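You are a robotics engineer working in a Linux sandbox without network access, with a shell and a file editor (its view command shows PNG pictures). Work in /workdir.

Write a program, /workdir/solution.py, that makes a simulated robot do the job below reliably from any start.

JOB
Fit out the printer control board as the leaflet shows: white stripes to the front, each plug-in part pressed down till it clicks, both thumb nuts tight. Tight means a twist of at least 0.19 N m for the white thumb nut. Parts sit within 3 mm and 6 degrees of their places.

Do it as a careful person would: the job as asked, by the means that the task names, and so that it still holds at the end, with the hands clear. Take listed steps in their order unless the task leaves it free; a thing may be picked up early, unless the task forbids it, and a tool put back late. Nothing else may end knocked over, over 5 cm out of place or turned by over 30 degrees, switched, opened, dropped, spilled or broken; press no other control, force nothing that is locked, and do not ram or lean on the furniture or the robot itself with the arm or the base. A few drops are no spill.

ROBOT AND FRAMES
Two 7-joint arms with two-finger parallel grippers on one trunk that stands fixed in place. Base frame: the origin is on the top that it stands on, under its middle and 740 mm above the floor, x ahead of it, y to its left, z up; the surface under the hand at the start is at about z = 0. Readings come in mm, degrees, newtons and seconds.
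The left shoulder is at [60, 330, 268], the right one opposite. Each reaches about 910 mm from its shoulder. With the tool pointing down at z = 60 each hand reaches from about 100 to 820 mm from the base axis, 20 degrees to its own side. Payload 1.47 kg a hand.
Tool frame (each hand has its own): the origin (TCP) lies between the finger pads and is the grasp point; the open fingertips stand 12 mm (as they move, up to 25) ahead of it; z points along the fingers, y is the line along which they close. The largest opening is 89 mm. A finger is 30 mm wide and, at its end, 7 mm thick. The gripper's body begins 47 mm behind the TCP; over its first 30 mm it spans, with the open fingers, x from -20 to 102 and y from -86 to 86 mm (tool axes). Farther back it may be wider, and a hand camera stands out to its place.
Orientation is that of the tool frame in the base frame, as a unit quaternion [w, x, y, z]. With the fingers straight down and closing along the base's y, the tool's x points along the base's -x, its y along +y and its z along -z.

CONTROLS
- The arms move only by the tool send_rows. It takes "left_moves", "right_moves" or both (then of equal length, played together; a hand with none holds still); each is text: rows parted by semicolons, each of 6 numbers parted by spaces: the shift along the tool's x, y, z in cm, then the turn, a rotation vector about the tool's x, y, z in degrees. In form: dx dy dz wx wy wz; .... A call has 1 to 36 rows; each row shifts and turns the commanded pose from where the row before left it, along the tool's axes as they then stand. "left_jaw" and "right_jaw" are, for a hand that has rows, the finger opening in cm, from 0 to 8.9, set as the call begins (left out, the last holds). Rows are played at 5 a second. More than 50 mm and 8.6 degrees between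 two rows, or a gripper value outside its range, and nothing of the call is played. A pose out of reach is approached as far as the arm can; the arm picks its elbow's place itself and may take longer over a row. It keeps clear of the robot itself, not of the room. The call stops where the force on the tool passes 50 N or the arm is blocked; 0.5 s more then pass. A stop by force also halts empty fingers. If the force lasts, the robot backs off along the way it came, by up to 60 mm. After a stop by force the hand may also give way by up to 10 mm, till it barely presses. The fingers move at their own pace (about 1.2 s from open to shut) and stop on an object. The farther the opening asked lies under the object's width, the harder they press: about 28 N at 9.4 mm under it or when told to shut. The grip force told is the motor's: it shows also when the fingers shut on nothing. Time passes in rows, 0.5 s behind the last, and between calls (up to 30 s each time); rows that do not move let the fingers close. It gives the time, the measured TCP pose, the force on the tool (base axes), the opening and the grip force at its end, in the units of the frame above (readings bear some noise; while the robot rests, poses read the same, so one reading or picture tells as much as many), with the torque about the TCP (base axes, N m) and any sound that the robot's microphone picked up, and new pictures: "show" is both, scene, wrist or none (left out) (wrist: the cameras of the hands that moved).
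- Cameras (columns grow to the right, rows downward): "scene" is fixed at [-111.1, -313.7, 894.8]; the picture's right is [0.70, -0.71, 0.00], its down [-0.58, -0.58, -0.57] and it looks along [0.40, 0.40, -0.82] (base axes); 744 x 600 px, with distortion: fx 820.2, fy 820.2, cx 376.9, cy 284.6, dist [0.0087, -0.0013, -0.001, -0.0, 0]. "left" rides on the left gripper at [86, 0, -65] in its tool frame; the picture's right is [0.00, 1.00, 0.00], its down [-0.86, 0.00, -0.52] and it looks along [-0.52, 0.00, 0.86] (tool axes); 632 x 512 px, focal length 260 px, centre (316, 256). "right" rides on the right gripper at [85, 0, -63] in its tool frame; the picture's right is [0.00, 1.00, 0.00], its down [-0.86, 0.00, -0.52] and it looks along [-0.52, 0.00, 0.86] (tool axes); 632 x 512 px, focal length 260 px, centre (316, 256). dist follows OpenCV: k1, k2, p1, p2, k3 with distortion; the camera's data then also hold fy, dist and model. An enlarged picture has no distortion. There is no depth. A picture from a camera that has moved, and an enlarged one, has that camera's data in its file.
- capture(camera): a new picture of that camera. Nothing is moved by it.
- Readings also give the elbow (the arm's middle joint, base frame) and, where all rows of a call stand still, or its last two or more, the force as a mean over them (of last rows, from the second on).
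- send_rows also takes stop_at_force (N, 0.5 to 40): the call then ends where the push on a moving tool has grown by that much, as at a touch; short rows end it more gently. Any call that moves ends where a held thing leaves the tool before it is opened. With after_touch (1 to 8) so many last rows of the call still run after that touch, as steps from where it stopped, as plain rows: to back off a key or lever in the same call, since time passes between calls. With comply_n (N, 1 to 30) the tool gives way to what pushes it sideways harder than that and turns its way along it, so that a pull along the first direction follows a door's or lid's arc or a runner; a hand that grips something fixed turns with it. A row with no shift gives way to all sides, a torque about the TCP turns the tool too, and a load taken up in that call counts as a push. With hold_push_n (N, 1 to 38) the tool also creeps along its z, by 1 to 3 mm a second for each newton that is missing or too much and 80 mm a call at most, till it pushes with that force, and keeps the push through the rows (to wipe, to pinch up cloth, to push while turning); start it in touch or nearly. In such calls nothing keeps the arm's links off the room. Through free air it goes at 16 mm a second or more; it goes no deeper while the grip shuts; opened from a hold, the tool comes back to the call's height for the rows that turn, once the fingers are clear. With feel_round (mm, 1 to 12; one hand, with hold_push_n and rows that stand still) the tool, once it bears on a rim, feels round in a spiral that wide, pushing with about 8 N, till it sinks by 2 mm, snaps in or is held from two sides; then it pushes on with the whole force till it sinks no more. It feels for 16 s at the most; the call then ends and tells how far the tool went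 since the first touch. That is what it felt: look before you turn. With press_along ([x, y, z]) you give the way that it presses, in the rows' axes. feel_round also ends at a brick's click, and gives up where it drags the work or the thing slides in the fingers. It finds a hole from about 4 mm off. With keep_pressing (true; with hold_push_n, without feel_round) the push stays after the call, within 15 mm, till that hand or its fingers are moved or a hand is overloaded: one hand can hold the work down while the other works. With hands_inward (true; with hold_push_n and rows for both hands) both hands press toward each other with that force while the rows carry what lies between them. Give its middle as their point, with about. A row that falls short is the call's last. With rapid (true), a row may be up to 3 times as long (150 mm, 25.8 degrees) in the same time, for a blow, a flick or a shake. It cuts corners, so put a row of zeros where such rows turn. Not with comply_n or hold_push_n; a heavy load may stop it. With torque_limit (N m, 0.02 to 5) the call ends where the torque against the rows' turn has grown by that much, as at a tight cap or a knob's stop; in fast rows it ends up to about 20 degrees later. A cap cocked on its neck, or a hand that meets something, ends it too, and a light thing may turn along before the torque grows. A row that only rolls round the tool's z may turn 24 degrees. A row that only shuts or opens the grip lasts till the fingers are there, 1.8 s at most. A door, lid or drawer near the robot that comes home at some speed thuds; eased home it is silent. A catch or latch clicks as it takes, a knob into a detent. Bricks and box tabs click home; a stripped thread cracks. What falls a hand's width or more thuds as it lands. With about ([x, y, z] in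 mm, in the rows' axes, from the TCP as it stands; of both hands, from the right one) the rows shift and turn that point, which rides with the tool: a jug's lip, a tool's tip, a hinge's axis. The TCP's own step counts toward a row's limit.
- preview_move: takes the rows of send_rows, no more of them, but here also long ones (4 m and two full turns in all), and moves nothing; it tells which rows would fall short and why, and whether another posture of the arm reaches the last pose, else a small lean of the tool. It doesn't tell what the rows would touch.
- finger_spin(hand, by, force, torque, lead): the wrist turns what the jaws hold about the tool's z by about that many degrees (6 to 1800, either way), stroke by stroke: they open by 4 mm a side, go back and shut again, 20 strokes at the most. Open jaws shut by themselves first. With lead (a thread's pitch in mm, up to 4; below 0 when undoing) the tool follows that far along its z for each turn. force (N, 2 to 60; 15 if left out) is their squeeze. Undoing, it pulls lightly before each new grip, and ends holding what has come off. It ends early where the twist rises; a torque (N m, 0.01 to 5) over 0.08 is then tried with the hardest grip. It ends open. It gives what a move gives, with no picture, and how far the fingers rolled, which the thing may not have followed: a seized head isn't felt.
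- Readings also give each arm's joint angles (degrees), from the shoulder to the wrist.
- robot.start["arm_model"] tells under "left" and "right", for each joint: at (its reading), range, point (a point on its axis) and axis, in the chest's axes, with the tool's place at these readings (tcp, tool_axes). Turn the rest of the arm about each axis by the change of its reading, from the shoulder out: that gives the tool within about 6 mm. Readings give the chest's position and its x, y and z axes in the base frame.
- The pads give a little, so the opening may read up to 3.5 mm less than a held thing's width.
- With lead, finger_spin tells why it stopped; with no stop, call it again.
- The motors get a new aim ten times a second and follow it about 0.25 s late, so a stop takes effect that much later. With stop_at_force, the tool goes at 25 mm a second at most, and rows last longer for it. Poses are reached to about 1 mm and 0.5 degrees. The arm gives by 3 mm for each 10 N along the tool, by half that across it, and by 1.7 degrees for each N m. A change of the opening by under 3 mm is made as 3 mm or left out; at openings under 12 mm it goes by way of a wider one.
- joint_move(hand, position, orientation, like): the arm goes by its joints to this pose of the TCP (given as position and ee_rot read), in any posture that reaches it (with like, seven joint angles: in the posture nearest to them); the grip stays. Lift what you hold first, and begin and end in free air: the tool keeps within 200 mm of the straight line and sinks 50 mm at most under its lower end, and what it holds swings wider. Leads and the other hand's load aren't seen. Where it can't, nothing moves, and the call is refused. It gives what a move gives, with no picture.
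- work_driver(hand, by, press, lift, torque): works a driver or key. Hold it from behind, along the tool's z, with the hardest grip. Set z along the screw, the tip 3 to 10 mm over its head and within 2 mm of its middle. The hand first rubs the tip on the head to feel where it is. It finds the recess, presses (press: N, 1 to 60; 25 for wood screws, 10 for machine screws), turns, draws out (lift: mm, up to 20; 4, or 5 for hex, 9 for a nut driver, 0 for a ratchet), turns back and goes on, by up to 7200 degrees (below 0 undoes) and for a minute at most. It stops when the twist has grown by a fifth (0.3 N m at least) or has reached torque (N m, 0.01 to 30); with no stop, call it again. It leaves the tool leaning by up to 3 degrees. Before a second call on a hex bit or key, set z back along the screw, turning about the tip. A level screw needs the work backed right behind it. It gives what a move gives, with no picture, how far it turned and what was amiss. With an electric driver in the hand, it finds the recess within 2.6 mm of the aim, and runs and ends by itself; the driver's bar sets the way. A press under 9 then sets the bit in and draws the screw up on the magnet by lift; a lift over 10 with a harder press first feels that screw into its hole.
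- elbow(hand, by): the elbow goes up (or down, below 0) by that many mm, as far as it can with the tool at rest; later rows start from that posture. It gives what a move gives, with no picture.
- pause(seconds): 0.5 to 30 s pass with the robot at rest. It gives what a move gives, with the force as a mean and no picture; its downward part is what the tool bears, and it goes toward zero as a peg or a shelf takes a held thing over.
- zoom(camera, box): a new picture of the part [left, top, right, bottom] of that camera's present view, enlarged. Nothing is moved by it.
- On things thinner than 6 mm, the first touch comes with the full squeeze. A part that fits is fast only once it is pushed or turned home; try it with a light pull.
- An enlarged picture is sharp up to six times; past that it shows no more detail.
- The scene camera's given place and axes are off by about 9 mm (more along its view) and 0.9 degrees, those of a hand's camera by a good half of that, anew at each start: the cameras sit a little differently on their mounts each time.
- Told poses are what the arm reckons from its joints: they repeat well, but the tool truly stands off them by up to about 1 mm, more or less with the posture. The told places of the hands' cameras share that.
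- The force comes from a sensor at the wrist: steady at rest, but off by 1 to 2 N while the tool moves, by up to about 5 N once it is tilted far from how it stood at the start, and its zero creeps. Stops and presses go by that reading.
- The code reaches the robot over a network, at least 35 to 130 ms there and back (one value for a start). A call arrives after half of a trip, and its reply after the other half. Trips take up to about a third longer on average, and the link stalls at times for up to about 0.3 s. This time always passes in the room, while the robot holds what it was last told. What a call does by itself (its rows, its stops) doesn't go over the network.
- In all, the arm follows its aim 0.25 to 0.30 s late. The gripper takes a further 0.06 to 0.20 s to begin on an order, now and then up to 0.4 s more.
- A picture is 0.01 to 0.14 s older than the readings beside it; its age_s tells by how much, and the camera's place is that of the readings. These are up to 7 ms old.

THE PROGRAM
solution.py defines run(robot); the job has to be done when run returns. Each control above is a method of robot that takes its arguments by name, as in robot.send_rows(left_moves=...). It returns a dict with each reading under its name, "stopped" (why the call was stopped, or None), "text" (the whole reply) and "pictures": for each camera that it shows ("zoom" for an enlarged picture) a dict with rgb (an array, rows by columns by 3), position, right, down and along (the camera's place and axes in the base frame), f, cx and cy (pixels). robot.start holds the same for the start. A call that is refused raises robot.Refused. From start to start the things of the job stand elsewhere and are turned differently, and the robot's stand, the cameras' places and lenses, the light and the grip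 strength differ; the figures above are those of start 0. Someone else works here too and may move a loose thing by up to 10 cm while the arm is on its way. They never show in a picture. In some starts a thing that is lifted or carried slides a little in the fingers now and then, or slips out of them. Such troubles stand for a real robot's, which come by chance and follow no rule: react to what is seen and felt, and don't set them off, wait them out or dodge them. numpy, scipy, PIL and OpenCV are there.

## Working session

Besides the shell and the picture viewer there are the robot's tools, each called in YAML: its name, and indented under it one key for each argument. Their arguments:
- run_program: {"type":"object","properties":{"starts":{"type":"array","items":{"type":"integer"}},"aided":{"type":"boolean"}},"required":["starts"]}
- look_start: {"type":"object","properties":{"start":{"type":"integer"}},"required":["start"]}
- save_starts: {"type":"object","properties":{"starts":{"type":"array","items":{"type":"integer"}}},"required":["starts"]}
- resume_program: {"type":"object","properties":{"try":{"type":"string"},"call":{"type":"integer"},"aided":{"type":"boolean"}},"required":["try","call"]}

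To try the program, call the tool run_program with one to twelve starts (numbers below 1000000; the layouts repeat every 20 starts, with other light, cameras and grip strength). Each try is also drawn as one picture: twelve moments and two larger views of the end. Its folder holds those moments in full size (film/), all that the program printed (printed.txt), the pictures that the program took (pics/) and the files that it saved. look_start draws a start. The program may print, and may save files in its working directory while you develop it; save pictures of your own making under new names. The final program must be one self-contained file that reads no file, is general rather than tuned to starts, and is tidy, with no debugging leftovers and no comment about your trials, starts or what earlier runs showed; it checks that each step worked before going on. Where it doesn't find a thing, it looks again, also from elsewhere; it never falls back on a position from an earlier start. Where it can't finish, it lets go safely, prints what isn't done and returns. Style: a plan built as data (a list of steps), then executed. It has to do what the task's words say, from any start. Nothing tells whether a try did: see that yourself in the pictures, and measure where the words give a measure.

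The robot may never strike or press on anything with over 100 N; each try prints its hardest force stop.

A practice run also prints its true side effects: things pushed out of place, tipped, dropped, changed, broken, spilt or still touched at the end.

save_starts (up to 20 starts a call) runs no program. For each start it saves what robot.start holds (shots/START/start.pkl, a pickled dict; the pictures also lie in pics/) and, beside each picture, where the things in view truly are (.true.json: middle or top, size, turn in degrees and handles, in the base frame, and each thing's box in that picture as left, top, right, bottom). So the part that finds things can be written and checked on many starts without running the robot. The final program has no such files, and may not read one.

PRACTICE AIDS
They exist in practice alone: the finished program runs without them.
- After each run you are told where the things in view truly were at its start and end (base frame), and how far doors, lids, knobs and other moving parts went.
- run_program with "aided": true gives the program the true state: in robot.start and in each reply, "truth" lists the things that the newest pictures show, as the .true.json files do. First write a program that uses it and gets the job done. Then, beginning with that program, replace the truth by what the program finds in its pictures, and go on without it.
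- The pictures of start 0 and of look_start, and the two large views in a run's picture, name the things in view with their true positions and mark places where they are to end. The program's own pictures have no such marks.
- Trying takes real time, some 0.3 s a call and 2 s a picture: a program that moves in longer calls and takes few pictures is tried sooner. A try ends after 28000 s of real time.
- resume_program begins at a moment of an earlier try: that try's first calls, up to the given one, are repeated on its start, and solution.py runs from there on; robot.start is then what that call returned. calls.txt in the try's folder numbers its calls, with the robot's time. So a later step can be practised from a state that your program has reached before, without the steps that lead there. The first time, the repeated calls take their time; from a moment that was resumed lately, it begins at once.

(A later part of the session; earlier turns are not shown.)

```bash
cd /workdir; cat dev/src/50_arms.py; cat dev/t21.py dev/res.sh dev/tr.sh
```

```text
# ---------------------------------------------------------------- arms

MARGIN = 12  # added to the arms' radii, since the robot keeps this much farther from itself than from the room
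COLUMN_RADII = np.array((76, 72, 65, 58, 56, 56, 56)) + MARGIN
MAST = np.array([(0, 0, 20, 45), (0, 0, 65, 40), (42, 0, 112, 31), (0, 0, 112, 31), (-40, 0, 112, 31), (-75, 0, 112, 42)]
                + [(27 - 0.24 * z, 0, z, 28) for z in range(150, 1000, 30)], float)

# For the balls round an arm: the joint that each starts from, how far it lies along each joint's axis, and its radius.
UPPER_ARM = np.array([(1, 0, 10, 0, 0, 0, 0, 0, 56), (1, 0, 68, 0, 0, 0, 0, 0, 55), (1, 0, 68, 60, 0, 0, 0, 0, 55),
                      (1, 0, 64, 115, 0, 0, 0, 0, 55), (1, 0, 5, 120, 0, 0, 0, 0, 56), (1, 0, 0, 200, 0, 0, 0, 0, 52),
                      (2, 0, 0, -25, 15, 0, 0, 0, 52), (3, 0, 0, 0, 15, 0, 0, 0, 54), (3, 0, 0, 0, -62, 0, 0, 0, 55)])
FOREARM = np.array([(4, 0, 0, 0, 0, 0, 0, 0, 52), (4, 0, 0, 0, 0, 0, -45, 0, 46), (4, 0, 0, 0, 0, -65, -35, 0, 46),
                    (4, 0, 0, 0, 0, -130, -10, 0, 46), (4, 0, 0, 0, 0, -200, 0, 0, 50), (4, 0, 0, 0, -5, -260, 0, 0, 52),
                    (4, 0, 0, 0, -58, -270, 0, 0, 56)])


class Arm:
    """One arm: its geometry, its newest readings and what it holds."""

    def __init__(self, name, start):
        self.name = name
        model, chest = start["arm_model"][name], square_frame(start["chest axes"], start["chest position"])
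        self.zero, self.limits = np.array(model["at"]), np.array(model["range"])
        self.limits[1, 0] = max(self.limits[1, 0], -85)  # the upper arm is not to lie back flat
        self.points, self.axes = carry(chest, model["point"]), unit(model["axis"]) @ chest[:3, :3].T
        self.tool = chest @ square_frame(model["tool_axes"], model["tcp"])
        self.side = np.sign(self.points[0, 1])
        self.column = np.c_[np.linspace(self.points[0] * (1, 1, 0), self.points[0], len(COLUMN_RADII)), COLUMN_RADII]
        self.read(start)
        self.aim = self.pose
        picture = start["pictures"][name]
        camera = square_frame([picture[axis] for axis in ("right", "down", "along")], picture["position"])
        self.mount, self.gains = inverse(self.pose) @ camera, np.ones(3)
        self.wide = View(picture, self.pose, self.mount)
        self.load, self.shunned = None, []

    def read(self, reply):
        w, *xyz = reply[self.name + "_ee_rot"]
        self.pose = frame(Rotation.from_quat([*xyz, w]).as_matrix(), reply[self.name + "_position"])
        self.joints = np.array(reply[self.name + "_joint angles"])
        self.force = np.array(reply[self.name + "_wrist_force"])
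        self.opening = max(reply[self.name + "_width"], 0.0)

    def gaze(self):
        """The point of the table that the camera looks at."""
        camera = self.pose @ self.mount
        return camera[:3, 3] - camera[:3, 2] * camera[2, 3] / camera[2, 2]

    def frames(self, postures):
        """For each posture, the tool's pose, and a point on each joint's axis with its direction."""
        angles, moves = np.radians(postures - self.zero), np.tile(np.eye(4), (len(postures), 1, 1))
        points, axes = [], []
        for point, axis, angle in zip(self.points, self.axes, angles.T[..., None, None]):
            points.append(moves[:, :3, :3] @ point + moves[:, :3, 3])
            axes.append(moves[:, :3, :3] @ axis)
            spin = np.zeros((4, 4))
            spin[:3, :3], spin[:3, 3] = np.cross(np.eye(3), axis), np.cross(point, axis)
            moves = moves @ (np.eye(4) + np.sin(angle) * spin + (1 - np.cos(angle)) * (spin @ spin))
        return moves @ self.tool, np.stack(points, 1), np.stack(axes, 1)

    def solve(self, targets, postures, rounds, easing_rounds=0):
        """Postures that reach the targets, and how freely the tool can move there (0: not reached)."""
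        for count in range(rounds):
            tools, points, axes = self.frames(postures)
            turns = Rotation.from_matrix(targets[:, :3, :3] @ tools[:, :3, :3].transpose(0, 2, 1)).as_rotvec()
            error = np.c_[(targets - tools)[:, :3, 3] / 300, turns][..., None]
            effect = np.concatenate([np.cross(axes, tools[:, None, :3, 3] - points) / 300, axes], 2)
            square = effect.transpose(0, 2, 1) @ effect
            ease = -np.radians(postures)[..., None] * np.c_[[0, 0, 0.12, 0, 0.04, 0, 0.04]] * (count < easing_rounds)
            step = ease + effect @ np.linalg.solve(square + 1e-3 * np.eye(6), error - effect.transpose(0, 2, 1) @ ease)
            step = step[..., 0] / np.maximum(1, 2 * np.abs(step).max(1))
            postures = np.clip(postures + np.degrees(step), self.limits[:, 0] + 5, self.limits[:, 1] - 5)
        freedom = np.sqrt(np.abs(np.linalg.eigvalsh(square)[:, 0]))
        return postures, freedom * (np.linalg.norm(error[..., 0], axis=1) < 3e-3)

    def balls(self, postures, opening=None):
        """For each posture, balls that cover the upper arm, the forearm, the hand, and the fingers with their load."""
        opening = self.opening if opening is None else opening
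        tools, points, axes = self.frames(postures)
        links = [np.dstack([points[:, link[:, 0]] - self.side * link[:, 1:8] @ axes, np.tile(link[:, 8] + MARGIN, (len(tools), 1))])
                 for link in (UPPER_ARM, FOREARM)]
        ends = [(0, side * (opening / 2 + 4), tip_reach(opening) - 14, 20) for side in (-1, 1)]
        if self.load:
            shape = self.load.kind.shape
            count = int(shape.radius // 20) + 1
            along = shape.middle + np.outer(np.arange(1 - count, count) * 17, X)
            ends += [(*centre, min(shape.radius, 26)) for centre in carry(self.load.pose, along)]
        return *links, placed_balls(tools, hand_balls(opening)), placed_balls(tools, np.array(ends))

    def body(self, posture=None):
        posture = self.joints if posture is None else posture
        return np.concatenate([self.column] + [balls[0] for balls in self.balls(posture[None])])


Approach = namedtuple("Approach", "cost arm posture poses choice")


class Rig:
    """Plans and makes the moves of both arms, and takes their pictures."""

    def __init__(self, robot):
        self.robot, self.arms = robot, [Arm(name, robot.start) for name in HANDS]
        columns = np.concatenate([arm.column for arm in self.arms])
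        self.stand, self.room = np.r_[MAST, columns], Room(np.r_[MAST + (0, 0, 0, 8), columns - (0, 0, 0, 9)])
        self.random = np.random.default_rng(0)
        self.clicks = 0

    def other(self, arm):
        return self.arms[arm is self.arms[0]]

    def call(self, control, **arguments):
        reply = getattr(self.robot, control)(**arguments)
        for arm in self.arms:
            arm.read(reply)
        self.clicks += len(re.findall(r"heard:.*(?:snap|click)", reply["text"]))
        for arm in self.arms:
            if arm.load and arm.opening < 2.5:
                kind, arm.load, arm.aim = arm.load.kind, None, arm.pose
                self.room.last_seen[kind] = arm.pose[:3, 3] * (1, 1, 0)
                raise Trouble(f"the {kind.name} slipped out of the fingers")
        return reply

    # Planning

    def clearance(self, arm, postures, opening=None, other_body=None, close_work=False):
        """For each posture, the arm's distance from all else. Close work leaves the hand's end to finer checks."""
        upper, fore, hand, ends = arm.balls(postures, opening)
        other_body = self.other(arm).body() if other_body is None else other_body
        tool = hand if close_work else np.concatenate([hand, ends], 1)
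        moving = np.concatenate([fore, tool], 1)
        hand_gap = self.room.clearance(tool).min(1) + (12 if close_work else 0)
        return np.minimum.reduce([
            hand_gap, self.room.clearance(fore).min(1), gap_between(moving, np.r_[MAST, other_body]),
            gap_between(upper[:, 2:], np.r_[MAST, other_body]), gap_between(tool, arm.column),
            gap_between(tool, upper), gap_between(hand[:, :-2], fore[:, 3:]) + 5])

    def approaches(self, arm, strokes, penalties=0.0, opening=None, other_body=None, seeds=14):
        """For each stroke (a list of poses) that the arm can follow, its best posture at the first; best first."""
        strokes = np.array(strokes)
        targets = np.repeat(strokes, seeds, axis=0)
        first = self.random.uniform((-160, -60, -70, 60, -150, -40, -170), (160, 40, 70, 170, 150, 110, 170), (len(targets), 7))
        first[1::2, :6] = arm.joints[:6] / 2 + arm.zero[:6] / 2
        first[::seeds] = arm.joints
        first, freedom = arm.solve(targets[:, 0], first, 36, 24 if seeds > 1 else 0)
        rows = np.flatnonzero(freedom > 0.04)
        if not len(rows):
            return []
        first = postures = first[rows]
        choices, worst = rows // seeds, np.zeros(len(rows))
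        for index in range(strokes.shape[1]):
            postures, freedom = arm.solve(targets[rows, index], postures, 5)
            gap = self.clearance(arm, postures, opening, other_body, close_work=index > 0)
            slack = np.minimum(postures - arm.limits[:, 0], arm.limits[:, 1] - postures).min(1)
            elbow, (_, _, upper_roll, bend, fore_roll, wrist, _) = arm.frames(postures)[1][:, 3, 2], postures.T
            strain = np.maximum([(25 - slack) / 8, (0.2 - freedom) * 20, (480 - elbow) / 60, (35 - gap) / 10, (bend - 162) / 3,
                                 (abs(upper_roll) - 60) / 20, (abs(fore_roll) - 120) / 20, (15 - wrist) / 15], 0).sum(0)
            worst = np.maximum(worst, np.where((freedom > 0.04) & (gap > 10) & (slack > 8), strain, np.inf))
        way = np.linalg.norm((first - arm.joints) / (120, 120, 120, 120, 90, 90, 220), axis=1) * (2 if arm.load else 1)
        costs = worst + way + np.broadcast_to(penalties, len(strokes))[choices]
        for posture in arm.shunned:
            costs += 3 * (np.abs(first - posture)[:, :6].max(1) < 20)
            costs += 3 * (np.abs(targets[rows, 0] - arm.frames(posture[None])[0]) < (0.2, 0.2, 0.2, 25)).all((1, 2))
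        best = {}
        for row in np.argsort(costs):
            if np.isfinite(costs[row]):
                best.setdefault(choices[row], Approach(costs[row], arm, first[row], strokes[choices[row]], choices[row]))
        return list(best.values())

    def best_approach(self, arms, strokes, penalties=0.0, opening=None, seeds=14):
        """The best approach of any of these arms, given that the other will make way; or None."""
        ranked = [approach for arm in arms for approach in self.approaches(
            arm, strokes, penalties, opening, self.other(arm).column, seeds)]
        return min(ranked, key=lambda approach: approach.cost, default=None)

    def route(self, arm, goal, straight):
        """Postures to pass on the way to the goal: the shortest free way through a web of random ones."""
        ends = np.array([arm.joints, goal])
        margin = min(20, self.clearance(arm, ends).min() - 2)

        def passable(a, b):
            return self.clearance(arm, np.linspace(a, b, int(np.abs(a - b).max() / 2.5) + 2)).min() > margin

        if straight and passable(*ends):
            return [goal]
        tools = arm.frames(ends)[0]
        lifts = np.array([[shift(0, 0, height) @ tools, tools @ shift(0, 0, -height)] for height in (240, 140, 60)])
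        raised = arm.solve(lifts.reshape(-1, 4, 4), np.tile(ends, (6, 1)), 15)[0]
        for spread, least_gap in ((15, 20), (20, 12), (35, 12), (55, 9)):
            margin, shares = min(margin, least_gap), self.random.random((150, 1))
            nodes = shares * raised[0] + (1 - shares) * raised[1]
            nodes[::3] = raised[self.random.integers(len(raised), size=50)]
            nodes = np.r_[raised, nodes + self.random.normal(0, spread, (150, 7))]
            nodes = np.clip(nodes, arm.limits[:, 0] + 10, arm.limits[:, 1] - 10)
            nodes = np.r_[ends, nodes[self.clearance(arm, nodes) > margin][:70]]
            lengths, checked = np.linalg.norm(nodes[:, None] - nodes, axis=2) + 20, set()
            lengths[0, 1] = np.inf
            for _ in range(250):
                before, path = dijkstra(lengths, indices=0, return_predecessors=True)[1], [1]
                while path[0] > 0:
                    path.insert(0, before[path[0]])
                if path[0] < 0:
                    break
                unchecked = [leg for leg in zip(path, path[1:]) if leg not in checked]
                if not unchecked:
                    return list(nodes[path[1:]])
                a, b = unchecked[0]
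                checked.add((a, b))
                if not passable(nodes[a], nodes[b]):
                    lengths[a, b] = lengths[b, a] = np.inf
        log("  route", dump("route", arm.name, ends, self.other(arm).joints, arm.opening, arm.load), self.clearance(arm, ends))
        raise Trouble(f"the {arm.name} arm finds no free way")

    # Moving

    def swing(self, arm, posture, pose):
        """One move by the joints. False if the robot refuses it."""
        *xyz, w = Rotation.from_matrix(pose[:3, :3]).as_quat().tolist()
        try:
            reply = self.call("joint_move", hand=arm.name, position=pose[:3, 3].tolist(), orientation=[w, *xyz],
                              like=posture.tolist())
        except self.robot.Refused:
            return False
        arm.aim = pose
        if reply["stopped"] or apart(arm.pose, pose)[0] > 8:
            arm.aim = arm.pose
            raise Trouble(f"the {arm.name} arm was held up: {reply['stopped']}")
        if np.abs(arm.joints - posture).max() > 10: log("POSTURE", arm.joints, posture)
        return True

    def travel(self, approach):
        """Takes the arm to the approach's first pose. A posture that it fails to reach stays shunned."""
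        arm = approach.arm
        arm.shunned.append(approach.posture)
        for straight, stride in ((True, 70), (True, 14), (False, 14)):
            path = [arm.joints]
            for posture in self.route(arm, approach.posture, straight):
                path += list(np.linspace(path[-1], posture, int(np.abs(posture - path[-1]).max() // stride) + 2)[1:])
            poses = [*arm.frames(np.array(path))[0][1:-1], approach.poses[0]]
            if all(self.swing(arm, posture, pose) for posture, pose in zip(path[1:], poses)):
                arm.shunned.pop()
                return
        raise Trouble(f"the {arm.name} arm's moves were refused")

    def go_to_any(self, arm, poses, penalties=0.0):
        """Takes the tool to the handiest of these poses; False if it can reach none."""
        for approach in self.approaches(arm, [[pose] for pose in poses], penalties)[:2]:
            try:
                self.travel(approach)
                return True
            except Trouble:
                continue
        return False

    def step_aside(self, arm, body=None):
        """Parks the arm high up on its own side, away from a place that the other's body is about to take."""
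        def crowding(posture):
            gaps = gap_between(arm.body(posture)[len(arm.column) + 1:, None], body)
            return max(100 - gaps[4:].min(), 0) / 20 + max(30 - gaps.min(), 0) / 3

        if body is not None and not crowding(arm.joints):
            return
        places = [(330, 450), (180, 540), (420, 330), (250, 130), (30, 600)]
        strokes = [[shift(x, arm.side * y, 400) @ turn(Z, yaw) @ DOWN] for x, y in places for yaw in range(0, 360, 60)]
        ranked = self.approaches(arm, strokes, np.repeat(np.arange(len(places)), 6) / 2)
        if body is not None:
            ranked.sort(key=lambda approach: approach.cost + crowding(approach.posture))
        if ranked and apart(arm.pose, ranked[0].poses[0])[0] > 20:
            self.travel(ranked[0])

    def get_to(self, approach, opening=None):
        """Has the other arm make way, sets the fingers, and goes to the approach's first pose."""
        arm = approach.arm
        self.step_aside(self.other(arm), arm.body(approach.posture))
        if opening is not None:
            self.set_jaws(arm, opening)
        self.travel(approach)

    def play(self, arm, poses, opening=None, **options):
        """Plays one row for each pose."""
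        rows = [difference(a, b) / (10, 10, 10, 1, 1, 1) for a, b in zip([arm.aim, *poses], poses)]
        options[arm.name + "_moves"] = "; ".join(" ".join(f"{value:.4f}" for value in row) for row in rows)
        if opening is not None:
            options[arm.name + "_jaw"] = round(float(np.clip(opening, 0, WIDEST)) / 10, 2)
        reply = self.call("send_rows", **options)
        astray = apart(poses[-1], arm.pose)[0] > 1.8 + 0.5 * np.linalg.norm(arm.force)
        arm.aim = arm.pose if reply["stopped"] or astray or "hold_push_n" in options else poses[-1]
        if reply["stopped"] and not {"stop_at_force", "feel_round"} & options.keys():
            raise Trouble(f"the {arm.name} arm was held up: {reply['stopped']}")
        return reply

    def glide(self, arm, *waypoints, pace=25, **options):
        """Moves the tool straight through the waypoints, by at most pace mm in each row."""
        poses = [arm.aim]
        for waypoint in waypoints:
            length, angle = apart(poses[-1], waypoint)
            poses += between(poses[-1], waypoint, int(max(length / pace, angle / 6)) + 1)
        for first in range(1, len(poses), 36):
            reply = self.play(arm, poses[first:first + 36], **options)
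            if reply["stopped"]:
                break
        return reply

    def back_off(self, arm):
        """Draws the tool back if the hand is close to anything, with its fingers eased if they hold nothing."""
        if self.clearance(arm, arm.joints[None])[0] < 15:
            arm.aim = arm.pose
            if not arm.load:
                self.set_jaws(arm, arm.opening + 4)
            self.glide(arm, arm.pose @ shift(0, 0, -50), pace=8)

    def set_jaws(self, arm, opening):
        self.play(arm, [arm.aim], opening)
        return arm.opening

    # Looking

    def look(self, arm):
        return View(self.robot.capture(camera=arm.name)["pictures"][arm.name], arm.pose, arm.mount, arm.gains)

    def zoom(self, arm, points, light=1.0):
        """An enlarged picture of these points, or None if the camera does not have their middle in view."""
        in_camera = carry(inverse(arm.pose @ arm.mount), points)
        pixels, size = arm.wide.pixels(in_camera), arm.wide.size
        if in_camera[:, 2].min() < 20 or not arm.wide.shows(pixels.mean(0), 8):
            return None
        span = size * np.clip((np.ptp(pixels, axis=0) / size).max(), 1 / 6, 1)
        corner = np.clip((pixels.min(0) + pixels.max(0) - span) / 2, 0, size - span)
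        picture = self.robot.zoom(camera=arm.name, box=np.r_[corner, corner + span].round().astype(int).tolist())
        return View(picture["pictures"]["zoom"], arm.pose, arm.mount, arm.gains / light)


def viewpoints(arm, target, distance, slant=10, bearings=range(0, 360, 45)):
    """Tool poses from which the camera looks at the target, at a slant from above toward each bearing."""
    poses = []
    for bearing in bearings:
        along = carry(turn(Z, bearing) @ turn(Y, -slant), -Z)
        right = carry(turn(Z, bearing), Y)
        camera = frame(np.c_[right, np.cross(along, right), along], target - along * distance)
        poses.append(camera @ inverse(arm.mount))
    return poses
import sys; sys.path.insert(0,'/workdir/dev')
from mods import *
f=fitter_of('runs/044_start31',6); rig=f.rig; r=f.room
t=load('runs/044_start31/dump/125_rec.pkl')[1]; r.things=[x for x in r.things if x.kind is not BLUE_FUSE]+[t]; print(th(t), carry(inverse(f.lookout.board.pose),t.middle))
for k in range(3):
    G=shifting_grips(t,rig.random); G2=grips_from_above(t,G); R=np.array([[finger_room(r,t.pose@g.tool,g.width,gap,[t]) for gap in (3,2)] for g in G2])
    print(len(G),len(G2),np.sort(R[:,0])[-5:],np.sort(R[:,1])[-5:])
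    for i in np.argsort(-R[:,0])[:3]: T=t.pose@G2[i].tool; print('   ',T[:3,2],T[:3,1],round(G2[i].contact,1),round(G2[i].width,1),carry(T,finger_balls(G2[i].width)[:,:3])[:,2].min())
#!/bin/bash
# res.sh NNN_startS STEP [only-list]  -> builds a resuming solution, prints the call number
c=$(grep -m1 "===== $2 " runs/$1/log.txt | sed 's/^\[\([0-9]*\) .*/\1/')
echo "def run(robot): _resume(robot,'$1',$2,$c,${3:-None})" > dev/x_test.py
python3 dev/build.py dev/x_debug.py dev/x_test.py; echo "try $1 call $c"
#!/bin/bash
# tr.sh NNN : troubles etc. for all starts of a run
for d in runs/$1*; do echo "## $d $(grep ===== $d/log.txt | tail -1)"; awk '/=====/{s=$4} /TROUBLE|REFUSED|CRASH|slid|put down|felt|POSTURE_|thud|crack|force on the tool passed|blocked/{print "s" s, $0}' $d/log.txt | sed 's/np.float64//g; s/  */ /g; s/\[ /[/g; s/ \]/]/g; s/reply send_rows None | //' | cut -c1-${2:-150}; done
```

```bash
cd /workdir; cat dev/src/45_recognise.py; sed -n 1,181p dev/src/20_vision.py
```

```text
# ---------------------------------------------------------------- recognising things

LOG_PAINTS = np.log(np.array(list(PAINTS.values()), np.float32) + 10)
SHINY = np.array([name in ("pale", "white", "gold", "brass") for name in PAINTS])
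Spot = namedtuple("Spot", "paint point length")
Shot = namedtuple("Shot", "view others")


def paint_costs(rgb):
    """How badly each paint explains each colour, allowing for shade and glare."""
    logs = np.log(rgb + 10)

    def costs(paint_logs, shade_slack):
        own, seen = hue(paint_logs), hue(logs)
        size, along = (own * own).sum(1), seen @ own.T
        strength = np.clip(along / np.maximum(size, 1e-6), 0.45, 1.4)
        off_hue = (seen * seen).sum(-1, keepdims=True) - 2 * strength * along + strength ** 2 * size
        brighter = logs.mean(-1, keepdims=True) - paint_logs.mean(1)
        off_light = np.maximum((brighter - 0.3) / 0.2 * ~SHINY, (-brighter - 0.45) / shade_slack).clip(0)
        return off_hue / (0.12 + 0.2 * np.sqrt(size)) ** 2 + off_light ** 2

    plain = costs(LOG_PAINTS, np.where(GREYISH, 0.3, 0.8))
    in_glare = np.where(STRONG_HUE, costs(np.log(np.exp(LOG_PAINTS) + 70), 0.2) + 0.2, np.inf)
    in_glare[..., PAINT["gold"]] = plain[..., PAINT["white"]] + 0.5
    return np.minimum(plain, in_glare)


def table_light(view, table):
    """For each pixel, the colour of the table round it, as a multiple of its usual grey."""
    light, table = view.blurred(0.6) / PAINTS["table"], table[..., None] * np.ones(3)
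    sums = [cv2.blur(np.float32(layer), (51, 51)) + 0.002 for layer in (light * table, table)]
    return sums[0] / sums[1]


def paint_masks(view, light):
    """The pixels in each of the paints by which things are spotted."""
    logs = np.log(view.blurred(0.6) / light + 10)
    names = ("green", "purple", "red", "blue", "orange")
    likeness = hue(logs) @ unit(hue(LOG_PAINTS[[PAINT[name] for name in names]])).T
    strong = likeness.max(2) > np.maximum(0.17, 0.85 * np.linalg.norm(hue(logs), axis=2))
    masks = {name: strong & (likeness.argmax(2) == index) for index, name in enumerate(names)}
    masks["red"] &= ~grown(ndimage.binary_erosion(masks["orange"]), 4)
    masks["white"] = ~strong & (logs.mean(2) > LOG_PAINTS[PAINT["table"], 0] + 0.2)
    return masks


def spots_in(view, masks, ground):
    """The patches of these masks that border on the ground, with their places and lengths; longest first."""
    spots = []
    for name, mask in masks.items():
        patches, _ = ndimage.label(grown(mask, 1))
        for index, window in enumerate(ndimage.find_objects(patches), 1):
            pixels = np.argwhere((patches[window] == index) & mask[window])[:, ::-1] + (window[1].start, window[0].start)
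            if len(pixels) < 5:
                continue
            around = tuple(slice(max(span.start - 9, 0), span.stop + 9) for span in window)
            centre, sides, _ = cv2.minAreaRect(np.float32(view.on_level(pixels, 10)[:, :2]))
            if ground[around].mean() > 0.1:
                spots.append(Spot(name, np.r_[centre, 10], max(sides)))
    return sorted(spots, key=lambda spot: -spot.length)


def kinds_like(spot):
    def least_length(kind):
        return 0.35 * kind.shape.radius if kind.shape.radius > 30 else 4
    return [kind for kind in KINDS if spot.paint in kind.colours and least_length(kind) < spot.length < 3.6 * kind.shape.radius]


def lookalikes(kind):
    return [other for other in KINDS if set(other.colours.split()) & set(kind.colours.split())
            and 0.5 < other.shape.radius / kind.shape.radius < 2]


@functools.cache
def rest_poses(kind):
    """The ways in which the kind can lie on a level, with its middle over the origin."""
    shape, downs = kind.shape, [] if kind.head else [-Z]
    facets = ConvexHull(shape.corners).equations if kind.head else []
    bases = []
    for facet in facets:
        corners = shape.corners[shape.corners @ facet[:3] + facet[3] > -0.1]
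        base = cv2.convexHull(np.float32(carry(aligning(facet[:3], Z), corners - shape.middle)[:, :2]))
        if cv2.pointPolygonTest(base, (0, 0), True) > -1 and np.ptp(shape.corners @ facet[:3]) < 50:
            bases.append((cv2.contourArea(base), facet[:3]))
    for area, down in sorted(bases, key=lambda base: -base[0]):
        twins = [carry(turn(Z, angle), down) for angle in range(0, 360, kind.period)]
        if area > 25 and all(angle_between(twin, known) > 20 for twin in twins for known in downs):
            downs.append(down)
    poses = [aligning(down, -Z) @ shift(-shape.middle) for down in downs]
    return [shift(0, 0, -carry(pose, shape.corners)[:, 2].min()) @ pose for pose in poses]


def rest_ups(kind):
    """The directions in the kind's own frame that can point up while it rests."""
    return [carry(turn(Z, angle), rest[2, :3]) for rest in rest_poses(kind) for angle in range(0, 360, kind.period)]


def pixel_grid(view, point, half_width, step):
    """A square of pixels round a point, step mm apart."""
    scale = view.focal / carry(inverse(view.pose), point)[2]
    steps = np.arange(-int(half_width / step), int(half_width / step) + 1) * step * scale
    return (np.stack(np.meshgrid(steps, steps), -1) + view.project(point)).astype(np.float32), step * scale


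def paint_gains(view, grid, stride, point, others, paints):
    """How much better than the known background each paint explains each pixel; nothing where others hide the point.

    A paint earns a part of that where another of the thing's paints would fit, or where nothing known does.
    """
    rgb = cv2.remap(view.blurred(max(round(stride * 0.5), 1) / 2), grid, None, cv2.INTER_LINEAR, borderMode=cv2.BORDER_REPLICATE)
    costs, pixels = paint_costs(rgb).reshape(-1, len(PAINTS)), grid.reshape(-1, 2)
    background, shown = np.minimum(costs[:, PAINT["table"]], 3), view.shows(pixels)
    for shape, placing in others:
        depth, solid = cast_pixels(view, shape, placing, pixels)
        known = costs[np.arange(len(costs)), shape.paints[solid]]
        background = np.where(np.isfinite(depth), np.minimum(background, known), background)
        shown &= depth > carry(inverse(view.pose), point)[2] - 4
    costs = np.minimum(costs, np.minimum(costs[:, np.unique(paints)].min(1, keepdims=True) + 1.3, 2.4))
    return ((background[:, None] - costs) * shown[:, None]).reshape(*grid.shape[:2], -1).astype(np.float32)


def painted(view, thing, grid):
    depth, solid = cast_pixels(view, thing.kind.shape, inverse(view.pose) @ thing.pose, grid.reshape(-1, 2))
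    return np.where(np.isfinite(depth), thing.kind.shape.paints[solid], -1).reshape(grid.shape[:2])


def guesses(view, others, kind, point, level):
    """The likeliest poses of the kind near a point, by sliding its rest poses over the picture."""
    step, slack = kind.shape.radius / 11, 8
    grid, stride = pixel_grid(view, point, step * (12.5 + slack), step / 3)
    gains = ndimage.uniform_filter(paint_gains(view, grid, stride, point, others, kind.shape.paints), (3, 3, 1))
    grid, gains, found = grid[1::3, 1::3], gains[1::3, 1::3], []
    for rest in rest_poses(kind):
        height, upright = level + carry(rest, kind.shape.middle)[2], abs(rest[2, 2]) > 0.99
        yaws = range(0, kind.period if upright else 360, 15 if kind.shape.radius < 30 else 6)
        tried = []
        for yaw in yaws:
            def lying_at(pixel):
                return Thing(kind, shift(*view.on_level(pixel, height)[0, :2], level) @ turn(Z, yaw) @ rest)
            paints = painted(view, lying_at(view.project(point)), grid[slack:-slack, slack:-slack])
            scores = sum(cv2.matchTemplate(gains[..., paint], np.float32(paints == paint), cv2.TM_CCORR)
                         for paint in np.unique(kind.shape.paints))
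            row, column = np.unravel_index(scores.argmax(), scores.shape)
            tried.append((scores.max() * step ** 2, lying_at(grid[row + 12, column + 12])))
        found += [guess for before, guess, after in zip(tried[-1:] + tried, tried, tried[1:] + tried[:1])
                  if guess[0] >= max(before[0], after[0])]
    return found


def colour_match(view, others, thing):
    """The weight of colour that the thing explains in a picture, and its share of what lies there."""
    shape = thing.kind.shape
    step = shape.radius / 32
    grid, stride = pixel_grid(view, thing.middle, shape.radius * 1.1, step)
    gains, paints = paint_gains(view, grid, stride, thing.middle, others, shape.paints), painted(view, thing, grid)
    weight = max((np.take_along_axis(gains, paints[..., None], 2)[..., 0] * (paints >= 0)).sum(), 0)
    at_best = np.maximum(gains[..., np.unique(shape.paints)].max(2), 0)[grown(paints >= 0, 2)].sum()
    return weight * step ** 2, weight / max(at_best, 1)


def refine(shots, thing, sigmas, reaches):
    """The thing moved onto its edges in these shots. The first counts as exact; the others may be a little off."""
    middle = thing.middle

    def pose_for(values):
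        return about(middle, twist(values[:6])) @ thing.pose

    def sight(index, view, others):
        back = inverse(view.pose)
        return Sight(view, thing.kind.shape, others=others, placing=lambda values: back @ shift(
            values[3 * index + 3:][:3] * (index > 0)) @ pose_for(values))

    sights = [sight(index, *shot) for index, shot in enumerate(shots)]
    fit = fit_edges(sights, np.r_[sigmas, [0.4] * 3 * (len(shots) - 1)], reaches)
    found = Thing(thing.kind, pose_for(fit.values), shots=tuple(shots))
    found.weight, share = np.mean([colour_match(*shot, found) for shot in shots], axis=0)
    found.quality = fit.support() * np.sqrt(share)
    return found


def settled(thing):
    """The thing slid along the line of sight till it lies on the table, if it is about there or under it."""
    kind, sight = thing.kind, thing.middle - thing.shots[0].view.pose[:3, 3]
    lowest = carry(thing.pose, kind.shape.corners)[:, 2].min()
    if lowest < 3:
        thing.quality /= max(1, -lowest / 3)
        up = max(rest_ups(kind) @ thing.pose[:3, :3].T, key=lambda up: up[2])
        if np.radians(angle_between(up, Z)) * kind.shape.radius < 1.8:
            thing.pose = about(thing.middle, aligning(up, Z)) @ thing.pose
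        thing.pose = shift(-sight / sight[2] * carry(thing.pose, kind.shape.corners)[:, 2].min()) @ thing.pose
    return thing


def recognise(shots, kinds, point, levels=(0,), known=None):
    """The thing of one of these kinds that explains the shots best near a point, or None."""
    ranked = [sorted(guesses(*shots[0], kind, point, level), key=lambda guess: -guess[0])[:4]
              for kind in kinds for level in levels]
    top, found = max((group[0][0] for group in ranked), default=0), []
    likely = [guess for group in ranked for score, guess in group if score > max(0.6 * group[0][0], 0.35 * top, 1)]
    for guess in likely + [known] * bool(known):
        size = guess.kind.shape.radius
        sigmas, reaches = (5, 5, 2.5, 150 / size, 150 / size, 12), (size / 14 + 1.5, 2, 1.2, 0.7, 0.5)
        found.append(settled(refine(shots, guess, sigmas, reaches)))
    best = max(found, key=Thing.merit, default=None)
    twins = [Thing(best.kind, best.pose @ turn(Z, angle)) for angle in best.kind.twins] if best else []
    found += [settled(refine(shots, twin, (1, 1, 1, 5, 5, 5), (1.2, 0.7, 0.5))) for twin in twins]
    return max(found, key=Thing.merit, default=None)

# ---------------------------------------------------------------- fitting shapes to pictures

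def tone(rgb):
    """Log colour with brightness played down, so that steps in it hardly depend on the light."""
    logs = np.log(np.asarray(rgb, np.float32) + 10)
    return logs - 0.7 * logs.mean(-1, keepdims=True)


def hue(tones):
    return tones - tones.mean(-1, keepdims=True)


TONES = tone(list(PAINTS.values()))
GREYISH = np.array([name in ("pale", "white", "table", "slate") for name in PAINTS])
STRONG_HUE = np.array([name in ("green", "purple", "red", "blue", "navy", "orange") for name in PAINTS])


class View:
    """A picture from a hand's camera, balanced by gains so that the table is grey."""

    def __init__(self, picture, tool, mount, gains=1.0):
        self.picture, self.rgb, self.gains = picture, picture["rgb"], np.float32(gains)
        self.size = np.array(self.rgb.shape[1::-1])
        self.focal, self.centre = picture["f"], np.array([picture["cx"], picture["cy"]]) - 0.5
        self.tool, self.pose = tool, tool @ mount

    @functools.lru_cache(10)
    def blurred(self, sigma):
        return cv2.GaussianBlur(self.rgb.astype(np.float32) * self.gains, (0, 0), sigma)

    def pixels(self, in_camera):
        return in_camera[..., :2] / np.maximum(in_camera[..., 2:], 1e-3) * self.focal + self.centre

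    def rays(self, pixels):
        return np.c_[(pixels - self.centre) / self.focal, np.ones(len(pixels))]

    def project(self, points):
        return self.pixels(carry(inverse(self.pose), points))

    def shows(self, pixels, margin=0):
        return ((pixels >= margin) & (pixels < self.size - margin)).all(-1)

    def on_level(self, pixels, z):
        """Where the rays through these pixels meet the level z."""
        rays = self.rays(np.atleast_2d(pixels)) @ self.pose[:3, :3].T
        return self.pose[:3, 3] + rays * ((z - self.pose[2, 3]) / np.minimum(rays[:, 2], -1e-3))[:, None]


Outline = namedtuple("Outline", "edges shares outward points pixels normals inner outer scale")


def cast_pixels(view, shape, placing, pixels, grow=0.0):
    back = inverse(placing)
    return shape.cast(back[:3, 3], view.rays(pixels) @ back[:3, :3].T, grow)


def outline_of(view, shape, placing, others=(), fine=True):
    """Samples of the visible borders between paints; of pins, few or none. Placings lead from a shape's frame to the camera's."""
    eye = inverse(placing)[:3, 3]
    to_eye = eye - shape.start
    facing = (shape.face * to_eye).sum(1) > 0
    edges = np.flatnonzero(facing != ((shape.other_face * to_eye).sum(1) > 0))
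    ends = [view.pixels(carry(placing, p[edges])) for p in (shape.start, shape.end)]
    density = np.where(shape.paints[shape.owner[edges]] == PAINT["gold"], 0.05 * fine, 0.11 + 0.055 * fine)
    counts = np.clip(np.linalg.norm(ends[1] - ends[0], axis=1) * density + 0.5, 0, 120).astype(int)
    along = unit(np.repeat(ends[1] - ends[0], counts, 0))
    shares = (np.arange(counts.sum()) - np.repeat(np.cumsum(counts) - counts, counts) + 0.5) / np.repeat(counts, counts)
    edges = np.repeat(edges, counts)
    run = (shape.end - shape.start)[edges]
    sharp = shape.start[edges] + shares[:, None] * run
    outward = unit(np.cross(run, sharp - eye))
    outward *= np.sign((outward * (shape.face + shape.other_face)[edges]).sum(1))[:, None]
    in_camera = carry(placing, sharp)
    pixels = view.pixels(in_camera)
    normals = along[:, ::-1] * (1, -1)
    normals *= np.sign((normals * (view.pixels(carry(placing, sharp + outward)) - pixels)).sum(1))[:, None]
    keep = np.flatnonzero(view.shows(pixels, 5) & (in_camera[:, 2] > 20))
    if len(keep):
        sides = np.concatenate([pixels[keep] + normals[keep] * by for by in (-1.5, 1.5)])
        depth, solid = cast_pixels(view, shape, placing, sides)
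        paint = np.where(np.isfinite(depth), shape.paints[solid], PAINT["table"])
        depth, hidden = np.split(depth, 2), np.zeros(len(keep), bool)
        inner, outer = np.split(paint, 2)
        for other, other_placing in others:
            far, met = cast_pixels(view, other, other_placing, pixels[keep], 0.5)
            hidden |= far < in_camera[keep, 2] - 1.5
            outer = np.where(far < depth[1], other.paints[met], outer)
            depth[1] = np.minimum(depth[1], far)
        visible = (inner == shape.paints[shape.owner[edges[keep]]]) & (inner != outer) & ~hidden
        visible &= np.isfinite(depth[0]) & (np.minimum(*depth) > in_camera[keep, 2] - 2.5)
        keep, inner, outer = keep[visible], inner[visible], outer[visible]
    else:
        inner = outer = keep
    points = shape.edge_points(edges[keep], shares[keep], outward[keep])
    return Outline(edges[keep], shares[keep], outward[keep], points, view.pixels(carry(placing, points)),
                   normals[keep], inner, outer, in_camera[keep, 2] / view.focal)


def seek_edges(view, outline, reach):
    """For each sample, the pixel within reach (mm) where its paints meet, and how clear that is (0 to 1)."""
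    reach = max(reach / np.median(outline.scale), 2.5)
    stride = max(1.0, reach / 14)
    steps = np.arange(-int(reach / stride) - 4, int(reach / stride) + 5) * stride
    line = outline.pixels[:, None] + steps[:, None] * outline.normals[:, None]
    sideways = outline.normals[:, None, ::-1] * (1.2, -1.2) * stride
    image = view.blurred(round(stride) * 0.5)
    profile = sum(cv2.remap(image, (line + k * sideways).astype(np.float32), None, cv2.INTER_LINEAR,
                            borderMode=cv2.BORDER_REPLICATE) for k in (-1, 0, 1)) / 3
    tones = tone((profile[:, 1:] + profile[:, :-1]) / 2)
    inside, outside = tones[:, 2:-5], tones[:, 5:-2]
    expected = TONES[outline.inner] - TONES[outline.outer]
    size = np.linalg.norm(expected, axis=1)[:, None] + 1e-6
    score = ((inside - outside) * expected[:, None]).sum(2) / size / np.clip(size, 0.3, 0.8)
    pale = (outline.inner == PAINT["pale"]) | (outline.outer == PAINT["pale"])
    either_way = pale & GREYISH[outline.inner] & GREYISH[outline.outer] | (outline.inner == PAINT["gold"])
    score = np.where(either_way[:, None], np.linalg.norm(inside - outside, axis=2) / 0.3, score)
    own = hue(TONES[outline.inner])
    own = own / np.maximum((own * own).sum(1, keepdims=True), 1e-6)
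    within, beyond = ((hue(side) * own[:, None]).sum(2) for side in (inside, outside))
    beyond -= np.maximum((hue(TONES[outline.outer]) * own).sum(1), 0)[:, None]
    fitting = np.clip(within * 4 - 0.4, 0, 1) * np.clip(1.6 - beyond * 3, 0.1, 1)
    score = np.minimum(score, 1) * np.where(STRONG_HUE[outline.inner, None], fitting, 1)
    peak = np.zeros(score.shape, bool)
    peak[:, 1:-1] = (score[:, 1:-1] >= score[:, :-2]) & (score[:, 1:-1] > score[:, 2:])
    score = np.sqrt(np.clip(score, 0, 1)) * peak
    best = np.argmax(score * (1 - 0.35 * (steps[4:-4] / reach) ** 2), axis=1)
    rows = np.arange(len(best))
    clear = score[rows, best]
    window = profile[rows[:, None], best[:, None] + np.arange(1, 8)]
    span = window[:, 0] - window[:, -1]
    share = ((window - window[:, -1:]) * span[:, None]).sum(2) / np.maximum((span * span).sum(1), 1)[:, None]
    offset = steps[best + 4] + stride * (np.clip(share[:, 1:-1], 0, 1).sum(1) - 2.5)
    return outline.pixels + offset[:, None] * outline.normals, np.where(clear > 0.35, clear, 0)


Sight = namedtuple("Sight", "view shape placing others", defaults=((),))


class Fit(namedtuple("Fit", "values found sought")):
    """The fitted values and, for each sight, how many samples of its outline were sought and found in place."""

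    def support(self, sights=slice(None)):
        return self.found[sights].sum() / max(self.sought[sights].sum(), 15)


def fit_edges(sights, sigmas, reaches):
    """Finds the values for which each sight's placing(values) lays its shape on the edges in its picture.

    The values are held to zero by their sigmas. Each reach is how far (mm) edges are sought in one round.
    """
    sigmas, values = np.asarray(sigmas, float), np.zeros(len(sigmas))
    for reach in reaches:
        matches, owners = [], []
        for index, sight in enumerate(sights):
            outline = outline_of(sight.view, sight.shape, sight.placing(values), sight.others, reach < 1)
            if len(outline.points) > 5:
                matches.append((sight, outline, *seek_edges(sight.view, outline, reach)))
                owners += [index] * len(outline.points)
        if not matches:
            return Fit(values, *np.zeros((2, len(sights))))

        def errors(trial):
            return np.concatenate([((s.view.pixels(carry(s.placing(trial), o.points)) - found) * o.normals).sum(1)
                                   * o.scale for s, o, found, _ in matches])

        clear = np.concatenate([m[3] for m in matches])
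        grain = np.concatenate([m[1].scale for m in matches])
        trust = np.concatenate([np.full(len(m[3]), min(1, 60 / len(m[3]))) for m in matches])
        error = errors(values)
        slopes = np.array([errors(values + step) - error for step in np.eye(len(values)) * 0.01]).T / 0.01
        step = np.zeros(len(values))
        for cutoff in (1.2, 1.0, 0.8, 0.6, 0.5, 0.5):
            limit = np.maximum(cutoff * reach, 1.2 * grain)
            weight = np.clip(1 - ((error + slopes @ step) / limit) ** 2, 0, 1) ** 2
            weight *= clear * trust / (0.06 + 0.3 * grain + 0.1 * reach) ** 2
            normal = slopes.T @ (slopes * weight[:, None]) + np.diag(sigmas ** -2)
            step = -np.linalg.solve(normal, slopes.T @ (weight * error) + values / sigmas ** 2)
        values = values + step
    in_place = (np.abs(error + slopes @ step) < 0.12 + grain) & (clear > 0)
    return Fit(values, np.bincount(owners, in_place, len(sights)), np.bincount(owners, minlength=len(sights)))
```

```bash
cd /workdir; ls runs/044_start31 | head -30; grep -n "^\[4[67][0-9] " runs/044_start31/log.txt | grep -v " rec " | cut -c1-200 | head -20; sed -n 470,480p runs/044_start31/calls.txt | cut -c1-220; cat dev/mods.py
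```

```text
calls.txt
dump
film
film.png
log.txt
pics
printed.txt
solution.py
start.pkl
state0.pkl
state1.pkl
state2.pkl
state3.pkl
state4.pkl
state5.pkl
state6.pkl
207:[465 656s]   slid? 108 [ 0.39  0.12 -4.07] 0.89 True
208:[465 656s]   load 109 [ 0.   -0.9  -0.27 -3.9  -0.    0.  ] [ 0.07 -0.26 -0.21] [-0.87 -0.15 -0.28]  0.9
209:[468 662s]  closed 5.1 5.2 [0.2 0.4 0.3] [0.5 0.4 0.8] [-0.04 -0.17  0.11 -0.09 -0.1  -0.11]
210:[472 665s]   load 110 [ 0.46  0.    0.2  -0.    0.24  0.  ] [-0.05  0.25  0.12] [0.01 0.29 0.54]  0.79
211:[476 672s]     reply joint_move stopped (right hand): the held thing left the tool; the commanded pose is now the measured one | stopped (right hand): the held thing left the tool; the commanded p
212:[476 672s] TROUBLE the blue fuse slipped out of the fingers
470 664.9 s send_rows
471 665.0 s zoom
472 665.1 s zoom
473 666.6 s joint_move
474 668.8 s joint_move
475 670.0 s joint_move
476 672.4 s joint_move
477 674.0 s pause
478 676.4 s send_rows
479 678.0 s joint_move
480 679.6 s joint_move
import glob,os
_d=os.path.dirname(os.path.abspath(__file__))
for _f in sorted(glob.glob(_d+'/src/*.py')): exec(compile(open(_f).read(),_f,'exec'))
import pickle,time,json,sys
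np.set_printoptions(precision=2,suppress=True,linewidth=200)
def draw(view,shape,placing,others=(),reach=.6,k=1,gamma=.7,im=None):
    if im is None:
        im=np.clip((view.rgb*view.gains/255.)**gamma*255,0,255).astype('u1'); im=cv2.resize(im,None,fx=k,fy=k,interpolation=cv2.INTER_CUBIC)
    o=outline_of(view,shape,placing,others)
    if len(o.points)>5:
        f,c=seek_edges(view,o,reach); e=np.abs(((f-o.pixels)*o.normals).sum(1))*o.scale
        for p,cc,ee,s in zip(o.pixels,c,e,o.scale):
            cv2.circle(im,tuple((((p+.5)*k-.5)*16).astype(int)),16,(0,255,255) if cc>0 and ee<.12+s else (255,255,0) if cc>0 else (255,0,255),-1,cv2.LINE_AA,4)
    return im
def sheet(ims,cols,name='view/a.png',sc=1):
    if sc!=1: ims=[cv2.resize(i,None,fx=sc,fy=sc,interpolation=cv2.INTER_AREA) for i in ims]
    h=max(i.shape[0] for i in ims); w=max(i.shape[1] for i in ims); M=np.zeros((h*((len(ims)+cols-1)//cols),w*cols,3),'u1')
    for n,i in enumerate(ims): M[n//cols*h:n//cols*h+i.shape[0],n%cols*w:n%cols*w+i.shape[1]]=i
    cv2.imwrite(name,M[...,::-1])
def fit_dims(make,dims,free,sights,sigmas,reaches,values=None,dsig=1.0):
    """sights: (view, placing(values), others). Also fits the named dims."""
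    sigmas=np.asarray(sigmas,float); n=len(sigmas); values=np.zeros(n) if values is None else values.copy(); dims=dict(dims); d0=np.array([dims[k] for k in free])
    for reach in reaches:
        shape=make(**dims); alt=[make(**{**dims,k:dims[k]+.01}) for k in free]; E=[];J=[];W=[];G=[]
        for view,placing,others in sights:
            T=placing(values); o=outline_of(view,shape,T,others)
            if len(o.points)<6: continue
            f,c=seek_edges(view,o,reach)
            er=lambda T,pts:((view.pixels(carry(T,pts))-f)*o.normals).sum(1)*o.scale
            e=er(T,o.points); cols=[]
            for s in np.eye(n)*.01:
                T2=placing(values+s); cols.append(er(T2,o.points)-e if np.abs(T2-T).max()>0 else 0*e)
            cols+=[er(T,a.edge_points(o.edges,o.shares,o.outward))-e for a in alt]
            E.append(e);J.append(np.array(cols).T/.01);W.append(c*min(1,200/len(c)));G.append(o.scale)
        E,J,W,G=map(np.concatenate,(E,J,W,G)); sg=np.r_[sigmas,np.full(len(free),dsig)]; cur=np.r_[values,np.array([dims[k] for k in free])-d0]; step=0*cur
        for cut in (1.5,1.2,1,.8,.6,.6,.6):
            w=np.clip(1-((E+J@step)/np.maximum(cut*reach,1.2*G))**2,0,1)**2*W/(.06+.3*G+.1*reach)**2
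            N=J.T@(J*w[:,None])+np.diag(sg**-2.); step=-np.linalg.solve(N,J.T@(w*E)+cur/sg**2)
        values+=step[:n]
        for k,s in zip(free,step[n:]): dims[k]+=s
    r=E+J@step; sd=np.sqrt(np.diag(np.linalg.inv(N)))[n:]
    print('support',np.mean((np.abs(r)<.12+G)&(W>0)).round(2),'med',np.median(np.abs(r[W>0])).round(3))
    print(', '.join(f'{k}={dims[k]:.2f}'+(f'(±{s:.2f})' if s>.06 else '') for k,s in zip(free,sd)))
    return dims,values
KN={k.name:k for k in (*KINDS,BOARD)}
def unplain(o):
    if isinstance(o,tuple):
        if o[0]=='View':
            v=View(dict(rgb=cv2.imdecode(o[1],1),f=o[2],cx=o[3][0]+.5,cy=o[3][1]+.5),o[4],inverse(o[4])@o[5],o[6] if len(o)>6 else 1.25); return v
        if o[0]=='Kind': return KN[o[1]]
        if o[0]=='Thing': return Thing(KN[o[1]],o[2],o[3],fixed=o[4])
        if o[0]=='ShapeOf': return KN[o[1]].shape
        if o[0]=='Shape':
            sol=[Solid(*s) for s in o[1]]
            if len(o)<3: sol=[s._replace(paint=s.paint+(s.paint>=7)) for s in sol]
            return Shape(sol)
    if isinstance(o,list): return [unplain(x) for x in o]
    if isinstance(o,dict): return {k:unplain(v) for k,v in o.items()}
    return o
def load(f): return unplain(pickle.load(open(f,'rb')))
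def truth(s):
    T={}
    for c in ('scene','left','right'):
        for t in json.load(open(f'/workdir/shots/{s%20}/pics/000_{c}.true.json'))['things']: T[(t['name'],tuple(t['centre']))]=t
    return list(T.values())
def th(t): return 'None' if t is None else f'{t.kind.name} {t.middle.round(1)} up{t.pose[2,:3]} q{t.quality:.2f}'
def unpack(u): return (np.unpackbits(u).reshape(-1,220,48)>0)[-125:].copy()
def room_of(d,i=0):
    u,things,m,*_=pickle.load(open(d+f'/state{i}.pkl','rb')); r=Room(np.array([[0,0,-999,1.]])); r.unseen=unpack(u); r.things=unplain(things); return r,m
def room_map(r,k=3):
    r.distance_to_unknown(np.zeros((1,3))); H=(r.blocked*(np.arange(r.COUNTS[2])+1)).max(2)*6
    im=cv2.applyColorMap((H*255//300).astype('u1'),cv2.COLORMAP_TURBO)[...,::-1].copy(); im[H==0]=200
    im=cv2.resize(im,None,fx=k,fy=k,interpolation=cv2.INTER_NEAREST)
    for t in r.things:
        p=((carry(t.pose,t.kind.shape.corners)-r.CORNER)/6+.5)[:,1::-1]*k; cv2.polylines(im,[cv2.convexHull(p.astype('i4'))],True,PAINTS[t.kind.colours.split()[0]],1)
    return im[::-1,::-1]
def log(*a): print(*a)
def dump(*a): return ''
def fitter_of(d,i=0):
    class R: pass
    R.start=pickle.load(open(d+'/start.pkl','rb')); f=Fitter(R); rig=f.rig
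    u,things,m,g,l,aims,joints=pickle.load(open(d+f'/state{i}.pkl','rb'))
    rig.room.unseen=unpack(u); rig.room.things[:]=unplain(things); f.lookout.board=rig.room.things[0]
    for i,a in enumerate(rig.arms): a.mount=m[i]; a.load=unplain(l[i]); a.aim=a.pose=aims[i]; a.joints=joints[i]
    return f
def why(rig,t,grips,top=6):
    r=rig.room; n=0; print(th(t))
    rows=[]
    for g in grips:
        tool=t.pose@g.tool; lean=angle_between(tool[:3,2],-Z)
        if lean<42: rows.append((max(finger_room(r,tool,g.width,gap,[t]) for gap in (6,3)),lean,g,tool))
    for f,lean,g,tool in sorted(rows,key=lambda x:-x[0])[:top]:
        print(' ',round(lean),carry(g.tool,(0,0,25.4)),'contact',round(g.contact),'fingers',round(f,1),'hand',[float(r.clearance(placed_balls((tool@shift(0,0,-h))[None],hand_balls(g.width+12))).min().round()) for h in (0,60)],
          [[round(float(a.cost),1) for a in rig.approaches(arm,[[tool@shift(0,0,-60),tool]],0,g.width+12,rig.other(arm).column)] for arm in rig.arms])
```

```bash
cd /workdir; for d in runs/02[3-9]* runs/03* runs/04*; do [ -f $d/log.txt ] || continue; n=$(grep -c "slipped out" $d/log.txt); [ $n -gt 0 ] && echo "$d $n $(grep 'slipped out' $d/log.txt | sed 's/.*TROUBLE the //; s/ slipped.*//' | tr '\n' ',') last=$(grep ===== $d/log.txt | tail -1 | cut -c1-70)"; done; python3 -c "import mujoco" 2>&1; python3 -c "import pybullet" 2>&1 | tail -1
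```

```text
runs/023_start2 1 green driver, last=[352 533s] ===== 2 green driver cpu 209 real 503
runs/027_start8 1 thumb nut, last=[945 1647s] ===== 15 END cpu 300 real 1242
runs/029_start10 2 purple driver,thumb nut, last=[781 1410s] ===== 15 END cpu 136 real 988
runs/029_start11 2 blue fuse,fan bridge, last=[1553 2268s] ===== 15 END cpu 528 real 1832
runs/029_start13 4 green driver,purple driver,purple driver,red fuse, last=[984 1777s] ===== 15 END cpu 355 real 1341
runs/032_start16 2 green driver,green driver, last=[699 1028s] ===== 9 radio module cpu 228 real 882
runs/040_start15 6 purple driver,purple driver,purple driver,blue fuse,wide terminal block,wide terminal block, last=[1201 2084s] ===== 15 END cpu 383 real 1633
runs/041_start23 2 red fuse,radio module, last=[963 1753s] ===== 15 END cpu 280 real 1357
runs/041_start40 1 purple driver, last=[781 1371s] ===== 15 END cpu 181 real 1038
runs/044_start31 1 blue fuse, last=[423 580s] ===== 6 blue fuse cpu 112 real 529
runs/044_start33 3 blue fuse,narrow terminal block,fan bridge, last=[1125 2118s] ===== 15 END cpu 443 real 1662
ModuleNotFoundError: No module named 'pybullet'
```

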